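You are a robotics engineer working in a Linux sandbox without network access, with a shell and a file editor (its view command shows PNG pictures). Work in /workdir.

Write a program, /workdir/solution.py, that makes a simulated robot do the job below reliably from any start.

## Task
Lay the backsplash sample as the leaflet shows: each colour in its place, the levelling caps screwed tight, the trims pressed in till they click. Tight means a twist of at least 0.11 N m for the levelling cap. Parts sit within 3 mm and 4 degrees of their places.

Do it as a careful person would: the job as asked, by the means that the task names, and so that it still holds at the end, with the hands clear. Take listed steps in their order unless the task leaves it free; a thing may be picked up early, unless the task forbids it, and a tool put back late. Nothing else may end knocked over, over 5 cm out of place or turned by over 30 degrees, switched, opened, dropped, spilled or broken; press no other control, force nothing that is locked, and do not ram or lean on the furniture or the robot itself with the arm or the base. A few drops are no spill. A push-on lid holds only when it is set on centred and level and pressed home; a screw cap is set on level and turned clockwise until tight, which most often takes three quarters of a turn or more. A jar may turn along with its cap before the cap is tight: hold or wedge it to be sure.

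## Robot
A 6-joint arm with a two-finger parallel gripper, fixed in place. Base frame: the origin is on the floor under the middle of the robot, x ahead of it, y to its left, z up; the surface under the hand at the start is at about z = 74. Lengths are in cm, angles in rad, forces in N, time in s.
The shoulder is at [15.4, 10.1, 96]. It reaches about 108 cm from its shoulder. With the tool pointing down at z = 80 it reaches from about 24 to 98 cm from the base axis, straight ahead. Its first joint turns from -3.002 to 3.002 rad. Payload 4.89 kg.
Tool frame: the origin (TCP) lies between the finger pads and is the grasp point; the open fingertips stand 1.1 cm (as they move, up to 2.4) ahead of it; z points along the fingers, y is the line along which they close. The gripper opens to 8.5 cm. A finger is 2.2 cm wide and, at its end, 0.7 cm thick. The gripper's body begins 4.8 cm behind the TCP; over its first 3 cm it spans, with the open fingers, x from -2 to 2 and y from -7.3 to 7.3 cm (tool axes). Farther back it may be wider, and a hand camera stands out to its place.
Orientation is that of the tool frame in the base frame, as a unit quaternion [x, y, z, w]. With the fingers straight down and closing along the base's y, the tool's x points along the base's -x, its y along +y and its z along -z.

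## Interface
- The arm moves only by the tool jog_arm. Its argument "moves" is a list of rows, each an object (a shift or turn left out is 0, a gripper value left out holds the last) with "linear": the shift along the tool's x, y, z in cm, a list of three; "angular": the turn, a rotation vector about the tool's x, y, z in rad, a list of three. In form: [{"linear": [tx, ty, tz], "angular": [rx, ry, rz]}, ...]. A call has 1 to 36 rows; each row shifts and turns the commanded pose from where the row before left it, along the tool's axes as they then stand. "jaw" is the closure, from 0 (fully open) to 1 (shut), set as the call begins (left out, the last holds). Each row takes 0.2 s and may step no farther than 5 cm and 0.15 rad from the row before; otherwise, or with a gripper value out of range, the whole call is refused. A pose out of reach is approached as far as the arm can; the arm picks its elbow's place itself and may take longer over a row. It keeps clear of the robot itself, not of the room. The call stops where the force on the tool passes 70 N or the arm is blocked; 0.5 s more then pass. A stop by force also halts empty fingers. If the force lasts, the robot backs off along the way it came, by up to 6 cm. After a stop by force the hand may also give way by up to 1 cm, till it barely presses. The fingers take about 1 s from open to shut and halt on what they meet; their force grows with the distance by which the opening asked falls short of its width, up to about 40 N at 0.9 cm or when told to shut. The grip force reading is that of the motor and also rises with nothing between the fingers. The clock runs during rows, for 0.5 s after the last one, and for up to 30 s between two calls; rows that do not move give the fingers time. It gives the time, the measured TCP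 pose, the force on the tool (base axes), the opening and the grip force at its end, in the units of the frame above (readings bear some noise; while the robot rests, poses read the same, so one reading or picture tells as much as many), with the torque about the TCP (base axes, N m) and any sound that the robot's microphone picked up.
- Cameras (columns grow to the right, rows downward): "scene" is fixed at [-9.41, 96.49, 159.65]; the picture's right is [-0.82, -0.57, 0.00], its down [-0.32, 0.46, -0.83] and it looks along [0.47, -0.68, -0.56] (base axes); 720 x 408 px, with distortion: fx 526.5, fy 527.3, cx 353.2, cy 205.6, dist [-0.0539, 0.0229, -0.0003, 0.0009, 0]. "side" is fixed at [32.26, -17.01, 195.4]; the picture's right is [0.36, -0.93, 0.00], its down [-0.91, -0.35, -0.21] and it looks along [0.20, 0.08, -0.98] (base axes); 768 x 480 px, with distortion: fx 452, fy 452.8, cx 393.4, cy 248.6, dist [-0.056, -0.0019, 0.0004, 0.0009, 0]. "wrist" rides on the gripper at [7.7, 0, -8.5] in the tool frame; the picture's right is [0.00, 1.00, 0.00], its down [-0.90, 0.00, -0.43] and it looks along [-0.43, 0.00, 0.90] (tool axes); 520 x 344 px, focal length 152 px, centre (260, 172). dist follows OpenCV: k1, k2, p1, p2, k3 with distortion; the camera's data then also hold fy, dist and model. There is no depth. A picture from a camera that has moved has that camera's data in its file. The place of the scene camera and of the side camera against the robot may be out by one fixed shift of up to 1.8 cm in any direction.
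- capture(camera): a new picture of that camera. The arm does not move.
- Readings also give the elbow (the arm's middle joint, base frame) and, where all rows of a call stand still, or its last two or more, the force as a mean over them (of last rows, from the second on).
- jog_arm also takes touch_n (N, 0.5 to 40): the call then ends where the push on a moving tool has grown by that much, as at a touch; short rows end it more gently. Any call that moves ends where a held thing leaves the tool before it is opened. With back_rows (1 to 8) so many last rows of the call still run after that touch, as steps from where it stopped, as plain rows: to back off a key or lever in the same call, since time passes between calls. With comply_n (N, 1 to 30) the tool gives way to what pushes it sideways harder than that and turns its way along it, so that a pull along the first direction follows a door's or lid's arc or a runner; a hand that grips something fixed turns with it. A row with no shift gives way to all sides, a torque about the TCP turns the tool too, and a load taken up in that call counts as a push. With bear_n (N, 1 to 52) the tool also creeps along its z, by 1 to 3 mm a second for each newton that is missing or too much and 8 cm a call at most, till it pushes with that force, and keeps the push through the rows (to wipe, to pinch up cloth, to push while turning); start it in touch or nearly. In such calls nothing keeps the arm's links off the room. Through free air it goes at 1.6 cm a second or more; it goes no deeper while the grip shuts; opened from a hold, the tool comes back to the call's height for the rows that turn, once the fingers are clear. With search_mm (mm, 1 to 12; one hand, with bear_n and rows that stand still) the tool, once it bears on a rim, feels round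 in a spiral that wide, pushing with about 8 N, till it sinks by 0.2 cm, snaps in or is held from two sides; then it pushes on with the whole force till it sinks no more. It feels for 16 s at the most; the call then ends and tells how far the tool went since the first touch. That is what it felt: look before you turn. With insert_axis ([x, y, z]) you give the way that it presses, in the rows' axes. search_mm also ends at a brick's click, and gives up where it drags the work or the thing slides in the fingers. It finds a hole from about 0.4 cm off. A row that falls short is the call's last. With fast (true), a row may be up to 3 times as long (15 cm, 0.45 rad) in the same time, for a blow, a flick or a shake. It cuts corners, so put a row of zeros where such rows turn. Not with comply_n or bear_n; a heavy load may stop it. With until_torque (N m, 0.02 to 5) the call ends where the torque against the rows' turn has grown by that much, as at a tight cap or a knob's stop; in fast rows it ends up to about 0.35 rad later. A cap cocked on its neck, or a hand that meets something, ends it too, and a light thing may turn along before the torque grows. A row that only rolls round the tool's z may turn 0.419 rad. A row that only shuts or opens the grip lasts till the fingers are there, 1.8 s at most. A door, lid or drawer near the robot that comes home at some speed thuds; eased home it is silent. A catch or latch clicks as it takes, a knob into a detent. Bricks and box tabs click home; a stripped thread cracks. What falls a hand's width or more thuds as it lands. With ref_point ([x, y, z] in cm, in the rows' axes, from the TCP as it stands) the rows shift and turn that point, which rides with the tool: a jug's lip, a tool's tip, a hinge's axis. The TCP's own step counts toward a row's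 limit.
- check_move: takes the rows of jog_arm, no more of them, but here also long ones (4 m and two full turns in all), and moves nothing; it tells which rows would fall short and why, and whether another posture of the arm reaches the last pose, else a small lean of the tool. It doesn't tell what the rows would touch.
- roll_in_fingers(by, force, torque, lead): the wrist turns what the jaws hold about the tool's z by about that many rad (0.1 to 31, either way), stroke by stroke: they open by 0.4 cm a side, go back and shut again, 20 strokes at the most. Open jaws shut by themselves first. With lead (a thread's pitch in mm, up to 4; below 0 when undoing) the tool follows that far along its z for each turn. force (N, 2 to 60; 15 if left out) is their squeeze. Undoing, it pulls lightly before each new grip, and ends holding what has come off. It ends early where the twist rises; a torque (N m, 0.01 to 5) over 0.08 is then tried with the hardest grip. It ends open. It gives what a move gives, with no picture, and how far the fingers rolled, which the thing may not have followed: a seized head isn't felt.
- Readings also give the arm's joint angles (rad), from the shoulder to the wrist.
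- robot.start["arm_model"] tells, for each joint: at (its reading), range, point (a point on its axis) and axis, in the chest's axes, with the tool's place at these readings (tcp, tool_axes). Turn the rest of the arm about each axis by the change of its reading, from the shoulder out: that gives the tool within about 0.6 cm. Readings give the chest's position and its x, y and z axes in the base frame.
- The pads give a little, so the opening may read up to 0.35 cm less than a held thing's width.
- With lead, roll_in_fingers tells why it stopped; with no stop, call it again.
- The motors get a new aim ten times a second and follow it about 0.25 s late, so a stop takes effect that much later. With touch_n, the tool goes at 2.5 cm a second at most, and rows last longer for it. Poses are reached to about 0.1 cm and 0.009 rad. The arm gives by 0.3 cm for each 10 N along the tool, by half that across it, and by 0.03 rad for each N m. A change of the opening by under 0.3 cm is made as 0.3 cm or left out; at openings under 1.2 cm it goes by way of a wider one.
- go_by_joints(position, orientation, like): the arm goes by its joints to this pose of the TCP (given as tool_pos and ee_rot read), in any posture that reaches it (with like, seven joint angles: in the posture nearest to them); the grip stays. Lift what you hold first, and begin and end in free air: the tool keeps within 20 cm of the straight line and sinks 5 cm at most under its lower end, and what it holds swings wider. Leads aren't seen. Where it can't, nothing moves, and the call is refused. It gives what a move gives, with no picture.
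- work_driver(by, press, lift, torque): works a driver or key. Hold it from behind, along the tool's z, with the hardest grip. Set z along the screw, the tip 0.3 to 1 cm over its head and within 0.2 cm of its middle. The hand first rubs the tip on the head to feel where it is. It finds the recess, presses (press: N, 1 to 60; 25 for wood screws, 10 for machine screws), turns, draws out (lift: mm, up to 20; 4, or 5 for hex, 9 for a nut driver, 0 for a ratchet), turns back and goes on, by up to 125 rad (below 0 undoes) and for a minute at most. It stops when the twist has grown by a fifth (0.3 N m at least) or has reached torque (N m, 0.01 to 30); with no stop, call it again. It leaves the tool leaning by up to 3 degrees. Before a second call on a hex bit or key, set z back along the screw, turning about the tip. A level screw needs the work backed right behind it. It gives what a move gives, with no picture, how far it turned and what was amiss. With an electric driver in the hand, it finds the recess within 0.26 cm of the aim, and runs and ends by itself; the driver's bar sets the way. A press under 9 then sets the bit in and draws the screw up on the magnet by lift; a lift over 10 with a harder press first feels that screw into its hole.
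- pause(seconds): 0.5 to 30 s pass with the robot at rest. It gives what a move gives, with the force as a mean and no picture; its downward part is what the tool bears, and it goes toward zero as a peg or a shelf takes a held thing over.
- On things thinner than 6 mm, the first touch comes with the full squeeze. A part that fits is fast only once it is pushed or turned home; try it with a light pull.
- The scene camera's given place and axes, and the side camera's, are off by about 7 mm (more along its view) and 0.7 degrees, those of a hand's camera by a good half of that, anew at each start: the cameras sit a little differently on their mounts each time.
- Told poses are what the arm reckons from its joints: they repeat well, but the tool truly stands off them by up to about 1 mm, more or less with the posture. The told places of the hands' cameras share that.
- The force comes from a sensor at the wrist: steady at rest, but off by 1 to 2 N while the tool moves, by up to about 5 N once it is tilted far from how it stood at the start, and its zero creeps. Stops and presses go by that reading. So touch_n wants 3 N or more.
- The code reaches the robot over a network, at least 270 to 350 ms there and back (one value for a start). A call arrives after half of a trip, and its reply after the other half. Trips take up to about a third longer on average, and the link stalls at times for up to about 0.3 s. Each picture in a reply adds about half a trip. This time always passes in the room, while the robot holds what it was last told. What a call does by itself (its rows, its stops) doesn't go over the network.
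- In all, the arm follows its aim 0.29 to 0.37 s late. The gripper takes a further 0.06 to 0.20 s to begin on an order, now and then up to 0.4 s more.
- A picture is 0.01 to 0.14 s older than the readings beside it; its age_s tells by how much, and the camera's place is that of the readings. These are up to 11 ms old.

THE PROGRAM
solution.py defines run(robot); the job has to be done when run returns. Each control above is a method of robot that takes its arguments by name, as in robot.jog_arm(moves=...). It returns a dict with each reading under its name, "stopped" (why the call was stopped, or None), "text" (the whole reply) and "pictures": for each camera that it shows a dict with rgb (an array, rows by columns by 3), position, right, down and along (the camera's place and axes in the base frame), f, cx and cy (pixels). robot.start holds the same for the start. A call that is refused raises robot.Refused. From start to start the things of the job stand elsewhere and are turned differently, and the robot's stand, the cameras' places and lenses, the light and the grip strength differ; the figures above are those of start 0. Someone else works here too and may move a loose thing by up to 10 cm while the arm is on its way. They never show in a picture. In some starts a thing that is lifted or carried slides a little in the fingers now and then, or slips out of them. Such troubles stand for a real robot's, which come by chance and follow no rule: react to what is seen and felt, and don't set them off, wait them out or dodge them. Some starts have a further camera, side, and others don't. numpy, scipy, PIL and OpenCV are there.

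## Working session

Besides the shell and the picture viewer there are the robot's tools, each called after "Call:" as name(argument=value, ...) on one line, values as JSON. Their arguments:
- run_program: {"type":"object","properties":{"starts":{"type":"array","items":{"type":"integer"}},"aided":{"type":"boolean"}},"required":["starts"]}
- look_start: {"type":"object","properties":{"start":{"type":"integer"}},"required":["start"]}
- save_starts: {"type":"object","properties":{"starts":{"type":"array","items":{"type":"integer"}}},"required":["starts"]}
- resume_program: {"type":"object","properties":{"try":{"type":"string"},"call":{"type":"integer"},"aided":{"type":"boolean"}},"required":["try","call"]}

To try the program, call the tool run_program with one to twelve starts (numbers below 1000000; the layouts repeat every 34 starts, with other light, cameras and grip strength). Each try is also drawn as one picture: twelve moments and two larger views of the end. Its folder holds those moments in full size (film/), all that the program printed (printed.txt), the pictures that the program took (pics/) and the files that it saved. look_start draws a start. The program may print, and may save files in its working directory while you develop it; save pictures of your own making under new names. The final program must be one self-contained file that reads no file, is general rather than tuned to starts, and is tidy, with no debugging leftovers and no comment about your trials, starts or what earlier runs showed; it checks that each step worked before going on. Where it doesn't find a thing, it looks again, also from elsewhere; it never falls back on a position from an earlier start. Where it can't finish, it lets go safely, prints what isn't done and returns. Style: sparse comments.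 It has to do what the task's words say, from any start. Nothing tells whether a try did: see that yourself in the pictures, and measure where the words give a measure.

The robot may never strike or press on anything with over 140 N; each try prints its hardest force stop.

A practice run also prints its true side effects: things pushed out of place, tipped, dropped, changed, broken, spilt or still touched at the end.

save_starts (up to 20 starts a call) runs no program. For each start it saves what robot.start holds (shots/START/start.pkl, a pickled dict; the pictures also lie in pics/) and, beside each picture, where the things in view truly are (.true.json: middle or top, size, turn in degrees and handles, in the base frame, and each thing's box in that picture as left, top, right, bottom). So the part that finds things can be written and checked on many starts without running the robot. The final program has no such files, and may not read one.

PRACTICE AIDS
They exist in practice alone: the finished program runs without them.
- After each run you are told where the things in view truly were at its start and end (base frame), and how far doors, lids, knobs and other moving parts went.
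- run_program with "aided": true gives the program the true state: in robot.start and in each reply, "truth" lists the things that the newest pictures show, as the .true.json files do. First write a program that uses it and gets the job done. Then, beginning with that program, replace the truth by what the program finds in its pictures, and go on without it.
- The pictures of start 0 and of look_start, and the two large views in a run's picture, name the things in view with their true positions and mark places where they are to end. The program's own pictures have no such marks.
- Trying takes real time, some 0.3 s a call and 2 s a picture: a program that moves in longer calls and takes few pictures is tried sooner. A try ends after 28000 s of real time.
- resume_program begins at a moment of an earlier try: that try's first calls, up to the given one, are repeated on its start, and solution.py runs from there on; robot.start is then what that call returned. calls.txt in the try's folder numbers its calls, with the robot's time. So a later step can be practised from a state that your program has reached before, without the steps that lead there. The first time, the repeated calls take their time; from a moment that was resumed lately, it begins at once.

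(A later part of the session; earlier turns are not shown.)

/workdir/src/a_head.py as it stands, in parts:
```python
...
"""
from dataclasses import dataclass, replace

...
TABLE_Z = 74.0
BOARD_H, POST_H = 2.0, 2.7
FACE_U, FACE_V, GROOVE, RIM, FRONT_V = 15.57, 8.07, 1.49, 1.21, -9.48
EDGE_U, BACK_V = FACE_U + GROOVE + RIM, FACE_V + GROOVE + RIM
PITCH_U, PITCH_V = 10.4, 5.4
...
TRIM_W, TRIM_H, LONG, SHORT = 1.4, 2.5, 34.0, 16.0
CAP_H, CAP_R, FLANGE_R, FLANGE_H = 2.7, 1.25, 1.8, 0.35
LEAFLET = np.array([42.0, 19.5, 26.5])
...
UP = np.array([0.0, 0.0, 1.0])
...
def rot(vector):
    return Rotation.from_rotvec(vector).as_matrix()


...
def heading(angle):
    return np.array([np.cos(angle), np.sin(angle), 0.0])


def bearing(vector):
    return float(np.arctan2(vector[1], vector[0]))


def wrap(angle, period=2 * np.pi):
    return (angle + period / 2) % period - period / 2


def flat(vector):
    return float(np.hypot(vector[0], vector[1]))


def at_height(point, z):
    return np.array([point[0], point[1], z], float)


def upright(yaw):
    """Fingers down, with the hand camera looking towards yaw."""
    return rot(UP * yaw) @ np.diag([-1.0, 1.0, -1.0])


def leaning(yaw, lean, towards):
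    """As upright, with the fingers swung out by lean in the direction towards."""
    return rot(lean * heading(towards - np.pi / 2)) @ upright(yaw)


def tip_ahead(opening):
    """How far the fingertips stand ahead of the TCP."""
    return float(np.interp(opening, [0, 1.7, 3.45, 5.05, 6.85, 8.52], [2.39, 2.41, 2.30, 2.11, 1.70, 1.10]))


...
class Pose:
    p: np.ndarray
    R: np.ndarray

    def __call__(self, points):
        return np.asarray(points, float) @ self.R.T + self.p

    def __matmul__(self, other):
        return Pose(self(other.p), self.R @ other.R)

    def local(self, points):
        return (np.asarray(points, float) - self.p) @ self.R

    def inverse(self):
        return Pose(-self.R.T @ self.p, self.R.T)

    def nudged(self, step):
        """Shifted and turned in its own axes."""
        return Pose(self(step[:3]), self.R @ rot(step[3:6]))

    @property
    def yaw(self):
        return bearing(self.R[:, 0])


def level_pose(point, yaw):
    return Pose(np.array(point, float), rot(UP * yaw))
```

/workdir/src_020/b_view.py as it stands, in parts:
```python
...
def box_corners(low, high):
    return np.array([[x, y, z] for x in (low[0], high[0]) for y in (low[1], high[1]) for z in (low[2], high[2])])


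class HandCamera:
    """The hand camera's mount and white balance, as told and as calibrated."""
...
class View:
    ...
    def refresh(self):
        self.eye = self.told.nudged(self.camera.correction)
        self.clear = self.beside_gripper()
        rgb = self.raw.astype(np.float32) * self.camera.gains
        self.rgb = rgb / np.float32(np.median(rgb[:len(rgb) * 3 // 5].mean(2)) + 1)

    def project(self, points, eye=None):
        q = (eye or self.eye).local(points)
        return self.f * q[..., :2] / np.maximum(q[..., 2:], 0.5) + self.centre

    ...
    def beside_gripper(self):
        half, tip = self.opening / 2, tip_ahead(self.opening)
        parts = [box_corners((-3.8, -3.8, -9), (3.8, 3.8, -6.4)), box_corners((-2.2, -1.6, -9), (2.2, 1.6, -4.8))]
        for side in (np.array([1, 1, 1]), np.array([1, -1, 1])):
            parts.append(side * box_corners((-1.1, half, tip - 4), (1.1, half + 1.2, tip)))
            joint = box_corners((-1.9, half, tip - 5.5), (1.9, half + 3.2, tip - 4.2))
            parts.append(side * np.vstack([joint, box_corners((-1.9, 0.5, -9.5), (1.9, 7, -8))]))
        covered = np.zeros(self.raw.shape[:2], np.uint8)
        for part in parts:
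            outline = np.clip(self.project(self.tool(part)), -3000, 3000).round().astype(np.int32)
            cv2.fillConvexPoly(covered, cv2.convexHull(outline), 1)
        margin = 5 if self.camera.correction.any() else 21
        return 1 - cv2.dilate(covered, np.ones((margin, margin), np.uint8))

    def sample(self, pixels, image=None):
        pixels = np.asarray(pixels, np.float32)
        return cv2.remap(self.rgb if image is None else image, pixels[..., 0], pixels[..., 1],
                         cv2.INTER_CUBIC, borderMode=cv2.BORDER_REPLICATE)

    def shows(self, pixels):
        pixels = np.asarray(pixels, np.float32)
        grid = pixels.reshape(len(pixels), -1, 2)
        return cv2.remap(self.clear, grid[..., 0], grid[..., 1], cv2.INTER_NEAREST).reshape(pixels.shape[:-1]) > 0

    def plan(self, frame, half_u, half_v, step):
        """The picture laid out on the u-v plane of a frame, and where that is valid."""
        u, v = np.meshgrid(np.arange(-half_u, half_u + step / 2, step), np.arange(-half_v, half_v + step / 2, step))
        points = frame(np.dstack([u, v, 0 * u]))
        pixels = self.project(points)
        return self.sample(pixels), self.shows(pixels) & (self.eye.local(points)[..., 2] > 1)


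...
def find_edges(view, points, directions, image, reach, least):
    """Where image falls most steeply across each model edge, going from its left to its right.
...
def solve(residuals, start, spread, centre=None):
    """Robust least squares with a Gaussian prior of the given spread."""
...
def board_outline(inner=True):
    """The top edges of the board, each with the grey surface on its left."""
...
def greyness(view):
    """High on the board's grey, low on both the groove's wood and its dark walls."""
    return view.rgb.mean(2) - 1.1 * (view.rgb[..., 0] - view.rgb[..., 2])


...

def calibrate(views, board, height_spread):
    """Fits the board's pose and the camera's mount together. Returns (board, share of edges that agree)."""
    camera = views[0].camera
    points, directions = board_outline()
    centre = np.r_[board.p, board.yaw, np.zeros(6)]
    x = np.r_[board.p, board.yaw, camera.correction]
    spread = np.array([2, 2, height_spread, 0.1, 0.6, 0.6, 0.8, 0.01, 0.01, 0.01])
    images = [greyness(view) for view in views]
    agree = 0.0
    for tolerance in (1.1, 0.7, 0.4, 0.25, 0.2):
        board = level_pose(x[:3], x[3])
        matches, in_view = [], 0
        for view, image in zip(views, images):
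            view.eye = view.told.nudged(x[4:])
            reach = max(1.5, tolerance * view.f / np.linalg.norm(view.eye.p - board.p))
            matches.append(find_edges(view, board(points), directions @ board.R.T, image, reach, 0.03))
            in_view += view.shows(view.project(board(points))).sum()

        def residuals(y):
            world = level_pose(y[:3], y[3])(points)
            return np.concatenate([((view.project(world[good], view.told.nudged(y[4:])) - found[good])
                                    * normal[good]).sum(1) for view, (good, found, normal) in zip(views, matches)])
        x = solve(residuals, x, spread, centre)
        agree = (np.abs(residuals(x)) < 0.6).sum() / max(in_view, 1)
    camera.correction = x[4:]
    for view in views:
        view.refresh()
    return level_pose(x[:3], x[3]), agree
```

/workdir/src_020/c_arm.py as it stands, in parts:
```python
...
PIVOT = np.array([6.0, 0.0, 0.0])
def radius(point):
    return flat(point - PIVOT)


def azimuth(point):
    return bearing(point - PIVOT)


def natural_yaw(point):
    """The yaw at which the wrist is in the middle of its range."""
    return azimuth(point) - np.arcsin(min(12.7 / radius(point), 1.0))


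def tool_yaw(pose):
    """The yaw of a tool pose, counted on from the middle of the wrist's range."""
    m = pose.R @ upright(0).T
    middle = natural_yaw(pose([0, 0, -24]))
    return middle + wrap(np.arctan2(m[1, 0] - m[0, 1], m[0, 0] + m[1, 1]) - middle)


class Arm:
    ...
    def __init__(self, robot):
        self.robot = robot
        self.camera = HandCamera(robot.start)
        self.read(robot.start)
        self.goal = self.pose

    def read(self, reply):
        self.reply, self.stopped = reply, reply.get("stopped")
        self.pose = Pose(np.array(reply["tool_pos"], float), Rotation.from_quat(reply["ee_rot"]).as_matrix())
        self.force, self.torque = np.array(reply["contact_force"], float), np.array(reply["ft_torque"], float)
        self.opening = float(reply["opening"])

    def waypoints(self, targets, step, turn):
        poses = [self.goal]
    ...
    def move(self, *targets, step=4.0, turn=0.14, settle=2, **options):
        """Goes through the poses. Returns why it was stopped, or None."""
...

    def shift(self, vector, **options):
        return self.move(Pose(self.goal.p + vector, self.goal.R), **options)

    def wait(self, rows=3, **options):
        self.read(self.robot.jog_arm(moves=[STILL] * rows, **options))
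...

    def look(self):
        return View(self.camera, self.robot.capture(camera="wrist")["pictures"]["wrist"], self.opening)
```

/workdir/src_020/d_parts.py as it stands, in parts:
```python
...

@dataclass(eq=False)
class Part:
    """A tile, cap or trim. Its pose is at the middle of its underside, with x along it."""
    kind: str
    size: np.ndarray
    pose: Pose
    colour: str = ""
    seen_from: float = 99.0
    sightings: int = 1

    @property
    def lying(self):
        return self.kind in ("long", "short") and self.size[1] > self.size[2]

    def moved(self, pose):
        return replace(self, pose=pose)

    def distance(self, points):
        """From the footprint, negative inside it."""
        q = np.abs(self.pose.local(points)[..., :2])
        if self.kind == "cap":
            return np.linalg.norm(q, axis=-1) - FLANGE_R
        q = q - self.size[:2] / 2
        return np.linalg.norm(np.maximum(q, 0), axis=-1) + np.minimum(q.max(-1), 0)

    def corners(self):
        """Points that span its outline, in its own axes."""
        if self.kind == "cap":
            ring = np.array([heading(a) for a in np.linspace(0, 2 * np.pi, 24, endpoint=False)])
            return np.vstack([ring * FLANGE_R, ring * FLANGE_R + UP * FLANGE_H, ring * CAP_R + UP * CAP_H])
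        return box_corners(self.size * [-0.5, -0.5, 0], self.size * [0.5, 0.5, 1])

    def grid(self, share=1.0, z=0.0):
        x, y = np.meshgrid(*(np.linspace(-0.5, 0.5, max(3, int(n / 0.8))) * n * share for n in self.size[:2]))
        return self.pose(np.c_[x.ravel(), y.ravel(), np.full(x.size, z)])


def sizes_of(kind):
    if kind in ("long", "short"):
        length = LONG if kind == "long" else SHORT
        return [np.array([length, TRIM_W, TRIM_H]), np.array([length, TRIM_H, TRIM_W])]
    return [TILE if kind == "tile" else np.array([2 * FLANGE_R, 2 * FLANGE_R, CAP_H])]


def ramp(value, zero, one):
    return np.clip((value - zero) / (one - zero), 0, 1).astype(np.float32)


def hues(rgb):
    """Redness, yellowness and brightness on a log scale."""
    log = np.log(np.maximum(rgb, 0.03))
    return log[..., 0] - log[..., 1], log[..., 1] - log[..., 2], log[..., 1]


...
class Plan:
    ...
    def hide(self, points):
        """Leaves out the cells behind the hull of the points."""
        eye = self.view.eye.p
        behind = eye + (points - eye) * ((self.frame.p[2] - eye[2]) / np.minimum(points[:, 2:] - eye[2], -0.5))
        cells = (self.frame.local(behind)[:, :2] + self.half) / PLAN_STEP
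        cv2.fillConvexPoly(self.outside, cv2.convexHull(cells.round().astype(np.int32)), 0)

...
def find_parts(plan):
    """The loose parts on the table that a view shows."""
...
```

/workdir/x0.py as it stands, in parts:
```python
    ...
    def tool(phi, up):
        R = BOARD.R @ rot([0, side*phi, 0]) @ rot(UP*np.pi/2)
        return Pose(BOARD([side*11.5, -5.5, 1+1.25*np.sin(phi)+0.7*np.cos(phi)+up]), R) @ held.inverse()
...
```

View /workdir/v/s.png

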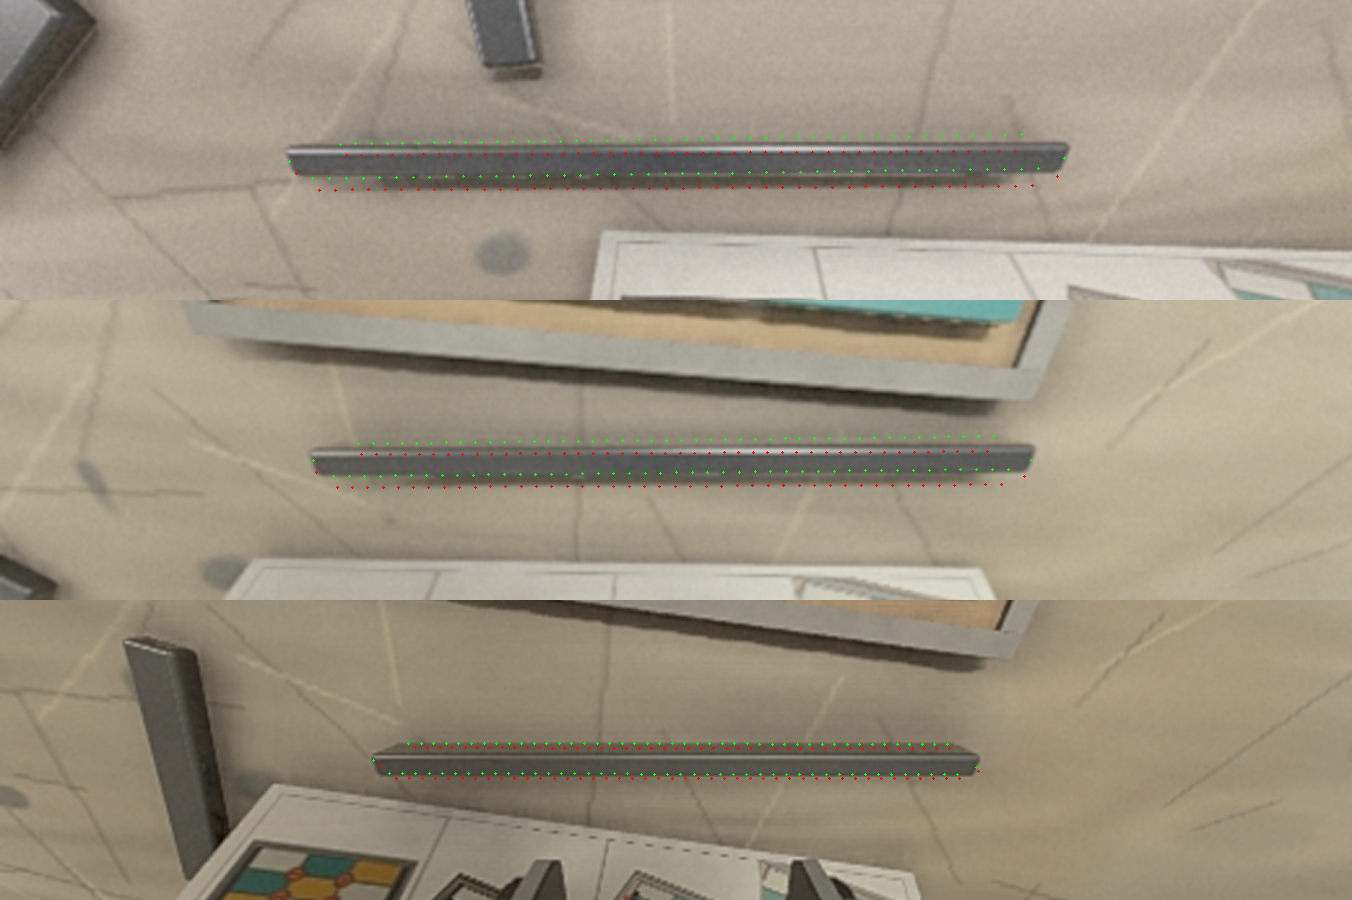

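```bash
cd /workdir
python - <<'E'
import re
p='src/a_head.py'; s=open(p).read()
s=s.replace('''BOARD_H, POST_H = 2.0, 2.7
''','''BOARD_H, POST_H, POST_R, CROSS_H = 2.0, 2.7, 0.35, 0.7
''')
s=s.replace('''    @property
    def yaw(self):
        return bearing(self.R[:, 0])
''','''    def shifted(self, vector):
        return Pose(self.p + vector, self.R)

    @property
    def yaw(self):
        return bearing(self.R[:, 0])
''')
open(p,'w').write(s)

p='src/b_view.py'; s=open(p).read()
s=s.replace('''        covered = np.zeros(self.raw.shape[:2], np.uint8)
        for part in parts:
            outline = np.clip(self.project(self.tool(part)), -3000, 3000).round().astype(np.int32)
            cv2.fillConvexPoly(covered, cv2.convexHull(outline), 1)
        margin = 5 if self.camera.correction.any() else 21
        return 1 - cv2.dilate(covered, np.ones((margin, margin), np.uint8))
''','''        return 1 - self.cover(map(self.tool, parts), 2 if self.camera.correction.any() else 10)

    def cover(self, bodies, margin=0):
        """A mask of the pixels on convex bodies, each given by its corners."""
        mask = np.zeros(self.raw.shape[:2], np.uint8)
        for corners in bodies:
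            outline = np.clip(self.project(corners), -3000, 3000).round().astype(np.int32)
            cv2.fillConvexPoly(mask, cv2.convexHull(outline), 1)
        return cv2.dilate(mask, np.ones((2 * margin + 1,) * 2, np.uint8)) if margin else mask
''')
s=s.replace('''    def plan(self, frame, half_u, half_v, step):''','''    def plan(self, frame, half_u, half_v, step, image=None):''')
s=s.replace('''        return self.sample(pixels), self.shows(pixels)''','''        return self.sample(pixels, image), self.shows(pixels)''')
i=s.index('def calibrate(')
s=s[:i]+'''def fit_board(views, board, calibrate=False):
    """Moves the board onto its edges, and with calibrate the camera's mount too.

    Returns the board and the share of its edges that agree.
    """
    camera = views[0].camera
    points, directions = board_outline(inner=calibrate)
    x = np.r_[board.p[:2], board.yaw, board.p[2], camera.correction]
    spread = np.array([2, 2, 0.1, 0.1, 0.6, 0.6, 0.8, 0.01, 0.01, 0.01])[:None if calibrate else 3]
    start, fixed = x[:len(spread)], x[len(spread):]
    images = [greyness(view) for view in views]
    for tolerance in (1.1, 0.7, 0.4, 0.25, 0.2):
        matches, in_view = [], 0
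        for view, image in zip(views, images):
            view.eye = view.told.nudged(x[4:])
            reach = max(1.5, tolerance * view.f / np.linalg.norm(view.eye.p - board.p))
            matches.append(find_edges(view, board(points), directions @ board.R.T, image, reach, 0.03))
            in_view += view.shows(view.project(board(points))).sum()

        def residuals(values):
            y = np.r_[values, fixed]
            world = level_pose(y[[0, 1, 3]], y[2])(points)
            return np.concatenate([((view.project(world[good], view.told.nudged(y[4:])) - found[good])
                                    * normal[good]).sum(1) for view, (good, found, normal) in zip(views, matches)])
        x = np.r_[solve(residuals, x[:len(spread)], spread, start), fixed]
        board = level_pose(x[[0, 1, 3]], x[2])
    if calibrate:
        camera.correction = x[4:]
        for view in views:
            view.refresh()
    return board, (np.abs(residuals(x[:len(spread)])) < 0.6).sum() / max(in_view, 1)
'''
open(p,'w').write(s)

p='src/c_arm.py'; s=open(p).read()
s=s.replace('''        self.camera = HandCamera(robot.start)
''','''        self.camera = HandCamera(robot.start)
        self.clicked = False
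''')
s=s.replace('''        self.opening = float(reply["opening"])
''','''        self.opening = float(reply["opening"])
        self.clicked |= any(word in str(reply.get("heard")) for word in ("snap", "click"))
''')
s=s.replace('''    def shift(self, vector, **options):
        return self.move(Pose(self.goal.p + vector, self.goal.R), **options)

''','')
s=s.replace('''    def look(self):''','''    def roll(self, **options):
        self.read(self.robot.roll_in_fingers(**options))
        self.goal = self.pose

    def look(self):''')
open(p,'w').write(s)

p='src/d_parts.py'; s=open(p).read()
a=s.index('@dataclass(eq=False)'); b=s.index('def sizes_of')
s=s[:a]+'''@dataclass(eq=False)
class Part:
    """A tile, cap or trim. Its pose is at the middle of its underside, with x along it.

    A stray is not known to rest flat and has to be looked at from several sides.
    """
    kind: str
    size: np.ndarray
    pose: Pose
    colour: str = ""
    stray: bool = False
    seen_from: float = 99.0
    sightings: int = 1

    @property
    def name(self):
        return {"tile": self.colour + " tile", "cap": "cap"}.get(self.kind, self.kind + " trim")

    @property
    def is_trim(self):
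        return self.kind in ("long", "short")

    @property
    def lying(self):
        return self.is_trim and self.size[1] > self.size[2]

    @property
    def toppled(self):
        return self.kind == "cap" and self.pose.R[2, 2] < 0.55

    @property
    def centre(self):
        return self.pose(UP * self.size[2] / 2)

    def moved(self, pose):
        return replace(self, pose=pose)

    def distance(self, points):
        """From the footprint, negative inside it."""
        q = np.abs(self.pose.local(points)[..., :2])
        if self.kind in ("cap", "post"):
            return np.linalg.norm(q, axis=-1) - self.size[0] / 2
        q = q - self.size[:2] / 2
        return np.linalg.norm(np.maximum(q, 0), axis=-1) + np.minimum(q.max(-1), 0)

    def gap(self, points):
        """From the body. Heights are known better than places, so passing over it counts for more."""
        z = self.pose.local(points)[..., 2]
        over = z - self.size[2]
        return np.maximum.reduce([self.distance(points), np.where(over > 0.1, over + 0.5, -9), -z - 0.5])

    def corners(self):
        """Points that span its outline, in its own axes."""
        if self.kind == "cap":
            ring = np.array([heading(a) for a in np.linspace(0, 2 * np.pi, 24, endpoint=False)])
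            return np.vstack([ring * FLANGE_R, ring * FLANGE_R + UP * FLANGE_H, ring * CAP_R + UP * CAP_H])
        return box_corners(self.size * [-0.5, -0.5, 0], self.size * [0.5, 0.5, 1])

    def body(self):
        return self.pose(self.corners())

    def grid(self, share=1.0, z=0.0):
        x, y = np.meshgrid(*(np.linspace(-0.5, 0.5, max(3, int(n / 0.8))) * n * share for n in self.size[:2]))
        return self.pose(np.c_[x.ravel(), y.ravel(), np.full(x.size, z)])


'''+s[b:]
s+='''

# ---------------------------------------------------------------- strays

def evidence(view, part, known):
    """1 where a pixel has the part's colour, -1 where it has not, 0 where nothing can be told."""
    red, yellow, bright = hues(cv2.GaussianBlur(view.rgb, (0, 0), 0.7))
    free = (view.clear > 0) & (view.cover(known, 2) == 0)
    wood = free & (red + yellow > 0.1) & (red + yellow < 0.6)
    bright = bright - np.median(bright[wood if wood.sum() > 500 else view.clear > 0])
    cap = ramp(red, 0.25, 0.45) * ramp(red - 0.6 * yellow, -0.1, 0.05)
    white = ramp(bright, 0.08, 0.26) * ramp(red + yellow, 0.22, 0.12) * ramp(red, -0.2, -0.1)
    dark = ramp(bright, -0.35, -0.6) * ramp(red + yellow, 0.25, 0.12) * ramp(red, -0.3, -0.15)
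    like = {"teal": ramp(red, -0.1, -0.3), "amber": ramp(yellow, 0.35, 0.6) * (1 - cap), "white": white,
            "cap": cap}.get(part.colour or part.kind, dark)
    like = np.maximum(like, 0.5 * white * ramp(bright, 0.3, 0.5))
    return np.where(free, 2 * like - 1, np.minimum(2 * like - 1, 0) * view.clear).astype(np.float32)


def stray_spots(view, part, known, z, reach):
    """Unexplained patches of the part's colour, the likeliest first."""
    step, frame = 0.4, level_pose(at_height(part.centre, z), 0)
    image, valid = view.plan(frame, reach, reach, step, evidence(view, part, known))
    mask = cv2.morphologyEx((valid & (image > 0.3)).astype(np.uint8), cv2.MORPH_OPEN, np.ones((2, 2), np.uint8))
    _, _, stats, middles = cv2.connectedComponentsWithStats(cv2.morphologyEx(mask, cv2.MORPH_CLOSE, np.ones((5, 5))))
    full, spots = part.size[0] * part.size[1:].max(), []
    for area, middle in zip(stats[1:, cv2.CC_STAT_AREA] * step ** 2, middles[1:] * step - reach):
        if 0.08 * full < area < 3 * full:
            spots.append((min(area / full, 0.6) / (1 + (flat(middle) / 10) ** 2), frame([*middle, 0])))
    return [point for _, point in sorted(spots, key=lambda spot: -spot[0])]


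def fit_stray(views, part, known, point):
    """Breeds poses until the part's outline fills a patch of its colour in all views.

    Returns the part and the share of its outline that is filled.
    """
    random = np.random.default_rng(0)
    images = [evidence(view, part, known) for view in views]
    weights = [(view.eye.local(point)[2] / view.f) ** 2 for view in views]
    corners = part.corners() - UP * part.size[2] / 2
    if part.kind != "cap":
        corners -= np.sign(corners) * (0.2 if part.is_trim else 0.1)

    def score(pose):
        body = pose(corners)
        return sum(weight * image[view.cover([body]) > 0].sum() for view, image, weight in zip(views, images, weights))

    def guess():
        roll = random.normal(0, 0.3 if part.kind == "tile" else 2)
        R = rot(UP * random.uniform(0, 2 * np.pi)) @ rot([0, random.normal(0, 0.08), 0]) @ rot([roll, 0, 0])
        return Pose(point + random.normal(0, 1, 3) + R[:, 0] * random.normal(0, part.size[0] / 6), R)
    swing = 2 / np.array([part.size[1:].max(), part.size[0], part.size[0]])
    spread = np.r_[max(1, part.size[0] / 10), 1, 1, swing]
    best = [(score(pose), pose) for pose in (guess() for _ in range(1200))]
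    for scale, kept in zip(np.geomspace(0.9, 0.06, 30), np.geomspace(40, 5, 30).astype(int)):
        best = sorted(best, key=lambda item: -item[0])[:kept]
        steps = random.normal(0, scale, (200, 6)) * spread * (random.random((200, 6)) < 0.6)
        best += [(score(pose), pose) for pose in (best[k % kept][1].nudged(step) for k, step in enumerate(steps))]
    pose = max(best, key=lambda item: item[0])[1]
    inside = np.concatenate([image[view.cover([pose(corners)]) > 0] for view, image in zip(views, images)])
    filled = inside.sum() / max(np.abs(inside).sum(), 0.3 * len(inside), 1)
    quarters = {"cap": (0,), "tile": (0, 2)}.get(part.kind, range(4))
    turns = max(quarters, key=lambda k: (pose.R @ rot([k * np.pi / 2, 0, 0]))[2, 2])
    R, size = pose.R @ rot([turns * np.pi / 2, 0, 0]), part.size[[0, 2, 1]] if turns % 2 else part.size
    return replace(part, size=size, pose=Pose(pose.p - R[:, 2] * size[2] / 2, R), stray=True), filled
'''
open(p,'w').write(s)
E
cat > src/e_room.py <<'E'


# ---------------------------------------------------------------- room to move

SHOULDER_Z, ARM_LENGTH = 96.0, 80.3
FINGER_POINTS = 40
LEAFLET_SLOPE = np.tan(np.radians(30))
END_GRIP = -6.5
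POSTS = ((-1, 1), (1, 1), (-1, -1), (1, -1))


def wrist_joints(pose):
    """The places of the wrist's last two bends, and how far the arm is stretched to them."""
    wrist, z = pose([0, 0, -24.2]), pose.R[:, 2]
    yaw = natural_yaw(wrist)
    link = (z @ heading(yaw)) * UP - z[2] * heading(yaw)
    bend = wrist - 10 * link / np.linalg.norm(link)
    stretch = np.hypot((bend - PIVOT) @ heading(yaw), bend[2] - SHOULDER_Z)
    return np.array([wrist, bend, bend - 12.7 * heading(yaw + np.pi / 2)]), stretch


def reachable(pose, lift=0.0):
    turn = tool_yaw(pose) - natural_yaw(pose([0, 0, -24.2]))
    stretch = max(wrist_joints(pose.shifted(z * UP))[1] for z in {0, lift})
    return stretch < ARM_LENGTH and radius(pose.p) > 27 and abs(turn) < 2.85


def hand_balls(pose, opening):
    """Centres and radii of balls that outline the hand; the first are points on the fingers."""
    half, tip = opening / 2, tip_ahead(opening)
    balls = [(x, side * (half + out), tip - up, 0) for side in (-1, 1) for x in (-1.1, -0.55, 0, 0.55, 1.1)
             for out, up in ((0, 0), (0.6, 0), (1.33, 0.75), (1.33, 2.2))]
    balls += [ball for side in (-1, 1) for ball in ((0, side * (half + 1.4), tip - 5.4, 2), (0, side * 5.2, -6.8, 2.2))]
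    balls = np.array(balls + [(7.7, 0, -9.5, 2.8), (0, 0, -9, 4.2), (0, 0, -16, 4.5)])
    return np.vstack([pose(balls[:, :3]), wrist_joints(pose)[0]]), np.r_[balls[:, 3], 6, 6, 6]


class Room:
    """What stands on the table: the board with its spacers, the leaflet and the parts."""

    def __init__(self, board):
        self.board, self.table_z = board, board.p[2] - BOARD_H
        self.slab = Part("board", np.array([2 * EDGE_U, BACK_V - FRONT_V, BOARD_H]),
                         self.place(0, (BACK_V + FRONT_V) / 2, -BOARD_H))
        self.spacers = [Part(kind, np.array(size), self.place(u * PITCH_U / 2, v * PITCH_V / 2)) for u, v in POSTS
                        for kind, size in (("post", (2 * POST_R, 2 * POST_R, POST_H)),
                                           ("arm", (2, 0.35, CROSS_H)), ("arm", (0.35, 2, CROSS_H)))]
        self.leaflet = None
        self.loose, self.laid = [], []

    def place(self, u, v, z=0.0, turn=0.0):
        return self.board @ level_pose([u, v, z], turn)

    def move_board(self, board):
        change, self.board = board @ self.board.inverse(), board
        for part in [self.slab] + self.spacers + self.laid + [part for part in self.loose if self.is_raised(part)]:
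            part.pose = change @ part.pose

    def is_raised(self, part):
        return part.pose.p[2] > self.table_z + 1

    def leaflet_corners(self):
        width, depth, height = LEAFLET
        return self.leaflet([[x, y, z] for x in (-width / 2 - 0.5, width / 2 + 0.5)
                             for y, z in ((0, 0), (depth, 0), (height * LEAFLET_SLOPE, height))])

    def bodies(self):
        """The corners of everything known but the board's slab."""
        known = [part.body() for part in self.spacers + self.laid + self.loose]
        return known if self.leaflet is None else known + [self.leaflet_corners()]

    def from_leaflet(self, points):
        if self.leaflet is None:
            return np.full(len(points), 99.0)
        x, y, z = self.leaflet.local(points).T
        return np.maximum.reduce([np.abs(x) - LEAFLET[0] / 2, (z * LEAFLET_SLOPE - y) * 0.87,
                                  y - LEAFLET[1], z - LEAFLET[2]]) - 0.5

    def from_things(self, points, skip=None):
        middle = points.mean(0)
        reach = np.linalg.norm(points - middle, axis=1).max() + 5
        gaps = [part.gap(points) for part in self.loose + self.laid + self.spacers + [self.slab]
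                if part is not skip and flat(part.pose.p - middle) < reach + part.size[0]]
        return np.min(gaps + [self.from_leaflet(points)], axis=0)

    def clearance(self, pose, opening, skip=None):
        centres, radii = hand_balls(pose, opening)
        over = centres[:, 2] - self.table_z
        return (np.minimum(self.from_things(centres, skip), np.where(over > 0.1, over + 0.5, over - 0.1)) - radii).min()

    def on_table(self, point):
        u, v, _ = self.board.local(point)
        return abs(u) < 50 and -22 < v < 32

    def free_spot(self, part, room=4.0):
        """A place in easy reach with room all round the part, turned as it is."""
        spots = [self.board([u, v, -BOARD_H]) for u in range(-48, 49, 3) for v in range(-21, 19, 3)]
        outline = part.grid(z=0.3) - part.pose.p

        def cost(p):
            return flat(p - part.pose.p) - 30 * min(self.from_things(outline + p, part).min(), room)
        return min((p for p in spots if 40 < radius(p) < 84), key=cost)

    def note(self, plan):
        """Updates the loose parts from a view. Returns those that it shows."""
        if self.leaflet is not None:
            plan.hide(self.leaflet_corners())
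        shown = []
        for new in find_parts(plan):
            if any(np.median(old.distance(new.grid())) < 0.3 for old in self.loose
                   if (old.kind, new.kind) == ("long", "short") or old.stray):
                continue
            old = next((old for old in self.loose if old.kind == new.kind and old not in shown and not old.stray
                        and flat(old.pose.p - new.pose.p) < 2.0), None)
            if old is None:
                self.loose.append(new)
            else:
                old.sightings += 1
                if new.colour != "white":
                    old.colour = new.colour
                if new.seen_from < max(1.1 * old.seen_from, 32) or flat(old.pose.p - new.pose.p) > 1:
                    old.pose, old.size, old.seen_from = new.pose, new.size, new.seen_from
            shown.append(old or new)
        for old in [old for old in self.loose if old not in shown and not old.stray and not self.is_raised(old)]:
            near = np.linalg.norm(old.pose.p - plan.view.eye.p) < 36
            bare = near and (plan.share(plan.warm, old.grid(0.5)) or 0) > 0.85
            if bare or any(np.median(new.distance(old.grid(0.5))) < 0.2 for new in shown):
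                self.loose.remove(old)
        return shown


# ---------------------------------------------------------------- grasps

@dataclass
class Grasp:
    pose: Pose
    opening: float
    lean: float
    clearance: float
    cost: float


def grip_width(part):
    if part.kind == "cap":
        return 2 * FLANGE_R if part.pose.R[2, 2] < -0.6 else 2 * CAP_R
    return part.size[1]


def plan_grasp(room, part, offsets=None, yaws=None):
    """The best way to take a part that rests flat, or None where it is out of reach."""
    tip_height = {"tile": 0.4, "cap": 0.9}.get(part.kind, 0.3)
    if offsets is None:
        offsets = {"tile": (0, -1.2, 1.2, -2.4, 2.4), "cap": (0,), "long": (0, -2, 2)}.get(part.kind, (0, 1.5, -2, -4))
    if yaws is None:
        yaws = part.pose.yaw + np.arange(0, 2 * np.pi, np.pi / 8 if part.kind == "cap" else np.pi)
    out, width, grasps = azimuth(part.pose.p), grip_width(part), []
    for lean in (0,) if part.kind == "tile" else (0, 0.1, 0.2, 0.3, 0.4):
        for yaw in yaws:
            roll = abs(lean * np.sin(yaw - out))
            if roll > (0.08 if part.kind == "cap" else 0.21):
                continue
            R = leaning(yaw, lean, out)
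            for offset in offsets:
                tips = part.pose.p + offset * heading(yaw) + UP * (tip_height + roll * width / 2 + 1.1 * lean)
                pose = Pose(tips - R[:, 2] * tip_ahead(width), R)
                if not reachable(pose, 6):
                    continue
                for spare in (3.0, 2.0, 1.3, 0.8)[not part.is_trim:]:
                    clearance = room.clearance(pose, width + spare, part)
                    cost = (0.25 * abs(offset - offsets[0]) + 0.25 / spare + 0.1 * abs(wrap(yaw - out)) + 8 * lean
                            - 4 * min(clearance, 0.2) - min(clearance, 1.0 if part.kind == "cap" else 0.6))
                    grasps.append(Grasp(pose, width + spare, lean, clearance, cost))
        if any(grasp.clearance > 0.2 for grasp in grasps):
            break
    return min(grasps, key=lambda grasp: grasp.cost, default=None)


def stray_holds(part):
    """Ways to hold a stray: the tool's axes, the point between the fingertips and how good a hold that is."""
    axis, all_round = part.pose.R[:, 2], np.arange(12) * np.pi / 6
    if part.toppled:
        on_head = grip_width(part) > 2 * CAP_R
        for yaw, lean, depth in product(all_round if on_head else [bearing(axis)], (0.4, 0.2), (0.9, 0.6, 0.3)):
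            R = leaning(yaw, -lean, yaw)
            yield R, part.pose(UP * (0.4 if on_head else 2.1)) + depth * R[:, 2], depth + lean
        return
    swing = np.cross(UP, axis) / np.sinc(np.arccos(min(axis[2], 1)) / np.pi)
    yaws = all_round if part.kind == "cap" else bearing(rot(-swing) @ part.pose.R[:, 0]) + np.array([0, np.pi])
    offsets = [0] if part.kind == "cap" else np.linspace(-1, 1, 7) * min(0.39 * part.size[0], 6.5)
    depths = {"tile": (0.5, 0.7, 1.0, 1.5), "cap": (1.0, 1.7)}.get(part.kind, (0.6, 1.0, 1.6, 2.2))
    for share, yaw in product((1, 0.5, 0) if axis[2] < 0.98 else (1, 0), yaws):
        R = rot(share * swing) @ upright(yaw)
        skew = abs(R[:, 1] @ axis) * grip_width(part) / 2 * (not part.is_trim)
        for offset, depth in product(offsets, depths):
            yield (R, part.pose([offset, 0, part.size[2]]) + depth * R[:, 2],
                   min(depth - skew, 1.6) - 0.08 * abs(offset) - 0.3 * part.is_trim * abs(R[2, 1]))


def plan_rescue(room, part):
    """The best way to take a stray, or None where it is out of reach."""
    width, best = grip_width(part), None
    widest = TRIM_H if part.is_trim else width
    for R, tips, worth in stray_holds(part):
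        pose = Pose(tips - R[:, 2] * tip_ahead(width), R)
        if not reachable(pose, 6):
            continue
        clearance = room.clearance(pose, width, part)
        for spare in (0.6, 1.2, 2.0, 2.8):
            clearance = min(clearance, room.clearance(pose, widest + spare, part))
            cost = (0.6 / spare - worth - 5 * min(clearance, 0.2) - min(clearance, 0.7)
                    + 0.1 * abs(tool_yaw(pose) - azimuth(tips)))
            if best is None or cost < best.cost:
                best = Grasp(pose, widest + spare, 0.0, clearance, cost)
            if clearance < 0:
                break
    return best


def plan_drag(room, part):
    """How to slide a part by a fingertip on its top to where it can be gripped: (tool pose, shift)."""
    outline, options, raised = part.grid(z=0.3), [], room.is_raised(part)
    tightest = min(room.from_things(outline, part).min() - 0.1, 0.6)
    for angle in room.board.yaw + np.arange(24) * np.pi / 12:
        squeeze = 0.0
        for length in np.arange(1, 30, 1.5):
            shift = length * heading(angle)
            squeeze = max(squeeze, tightest - room.from_things(outline + shift, part).min())
            if squeeze > 2.5 or room.slab.gap(outline + shift).min() < min(tightest, 0.2):
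                break
            end = part.pose.p + shift
            if length > 2 and radius(end) < 87 and (room.on_table(end) or radius(end) < radius(part.pose.p)):
                options.append((length + 25 * squeeze, shift))
    others, room.loose = room.loose, [other for other in room.loose if other is not part]
    try:
        for _, shift in sorted(options, key=lambda option: option[0])[:12 if raised else None]:
            grasp = (plan_rescue if part.stray else plan_grasp)(room, part.moved(part.pose.shifted(shift)))
            if grasp and grasp.clearance > 0.45 and not grasp.lean:
                break
        else:
            return None
    finally:
        room.loose = others
    top, out, best = part.pose(UP * part.size[2]), azimuth(part.pose.p), (0.0, None)
    for lean, turn in product((0, 0.25, 0.4, 0.55, 0.7, 0.8), (0, 1.57, -1.57, 2.3, -2.3, -2.8)):
        R = leaning(out + turn, lean, out)
        corners = box_corners((-1.08, -0.6, tip_ahead(0)), (1.08, 0.6, tip_ahead(0))) @ R.T
        pose = Pose(top - corners[corners[:, 2] < corners[:, 2].min() + 0.1].mean(0), R)
        if reachable(pose, 6):
            gap = min(room.clearance(pose.shifted(k * shift), 0, part) for k in (0, 0.33, 0.67, 1))
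            best = max(best, (min(gap, 1.5) - lean - 0.05 * abs(turn) + 2, pose), key=lambda item: item[0])
    return best[1] and (best[1], shift)
E
sed -i 's/^from dataclasses import dataclass, replace/from dataclasses import dataclass, replace\nfrom itertools import product/' src/a_head.py
```

```text
(no output)
```

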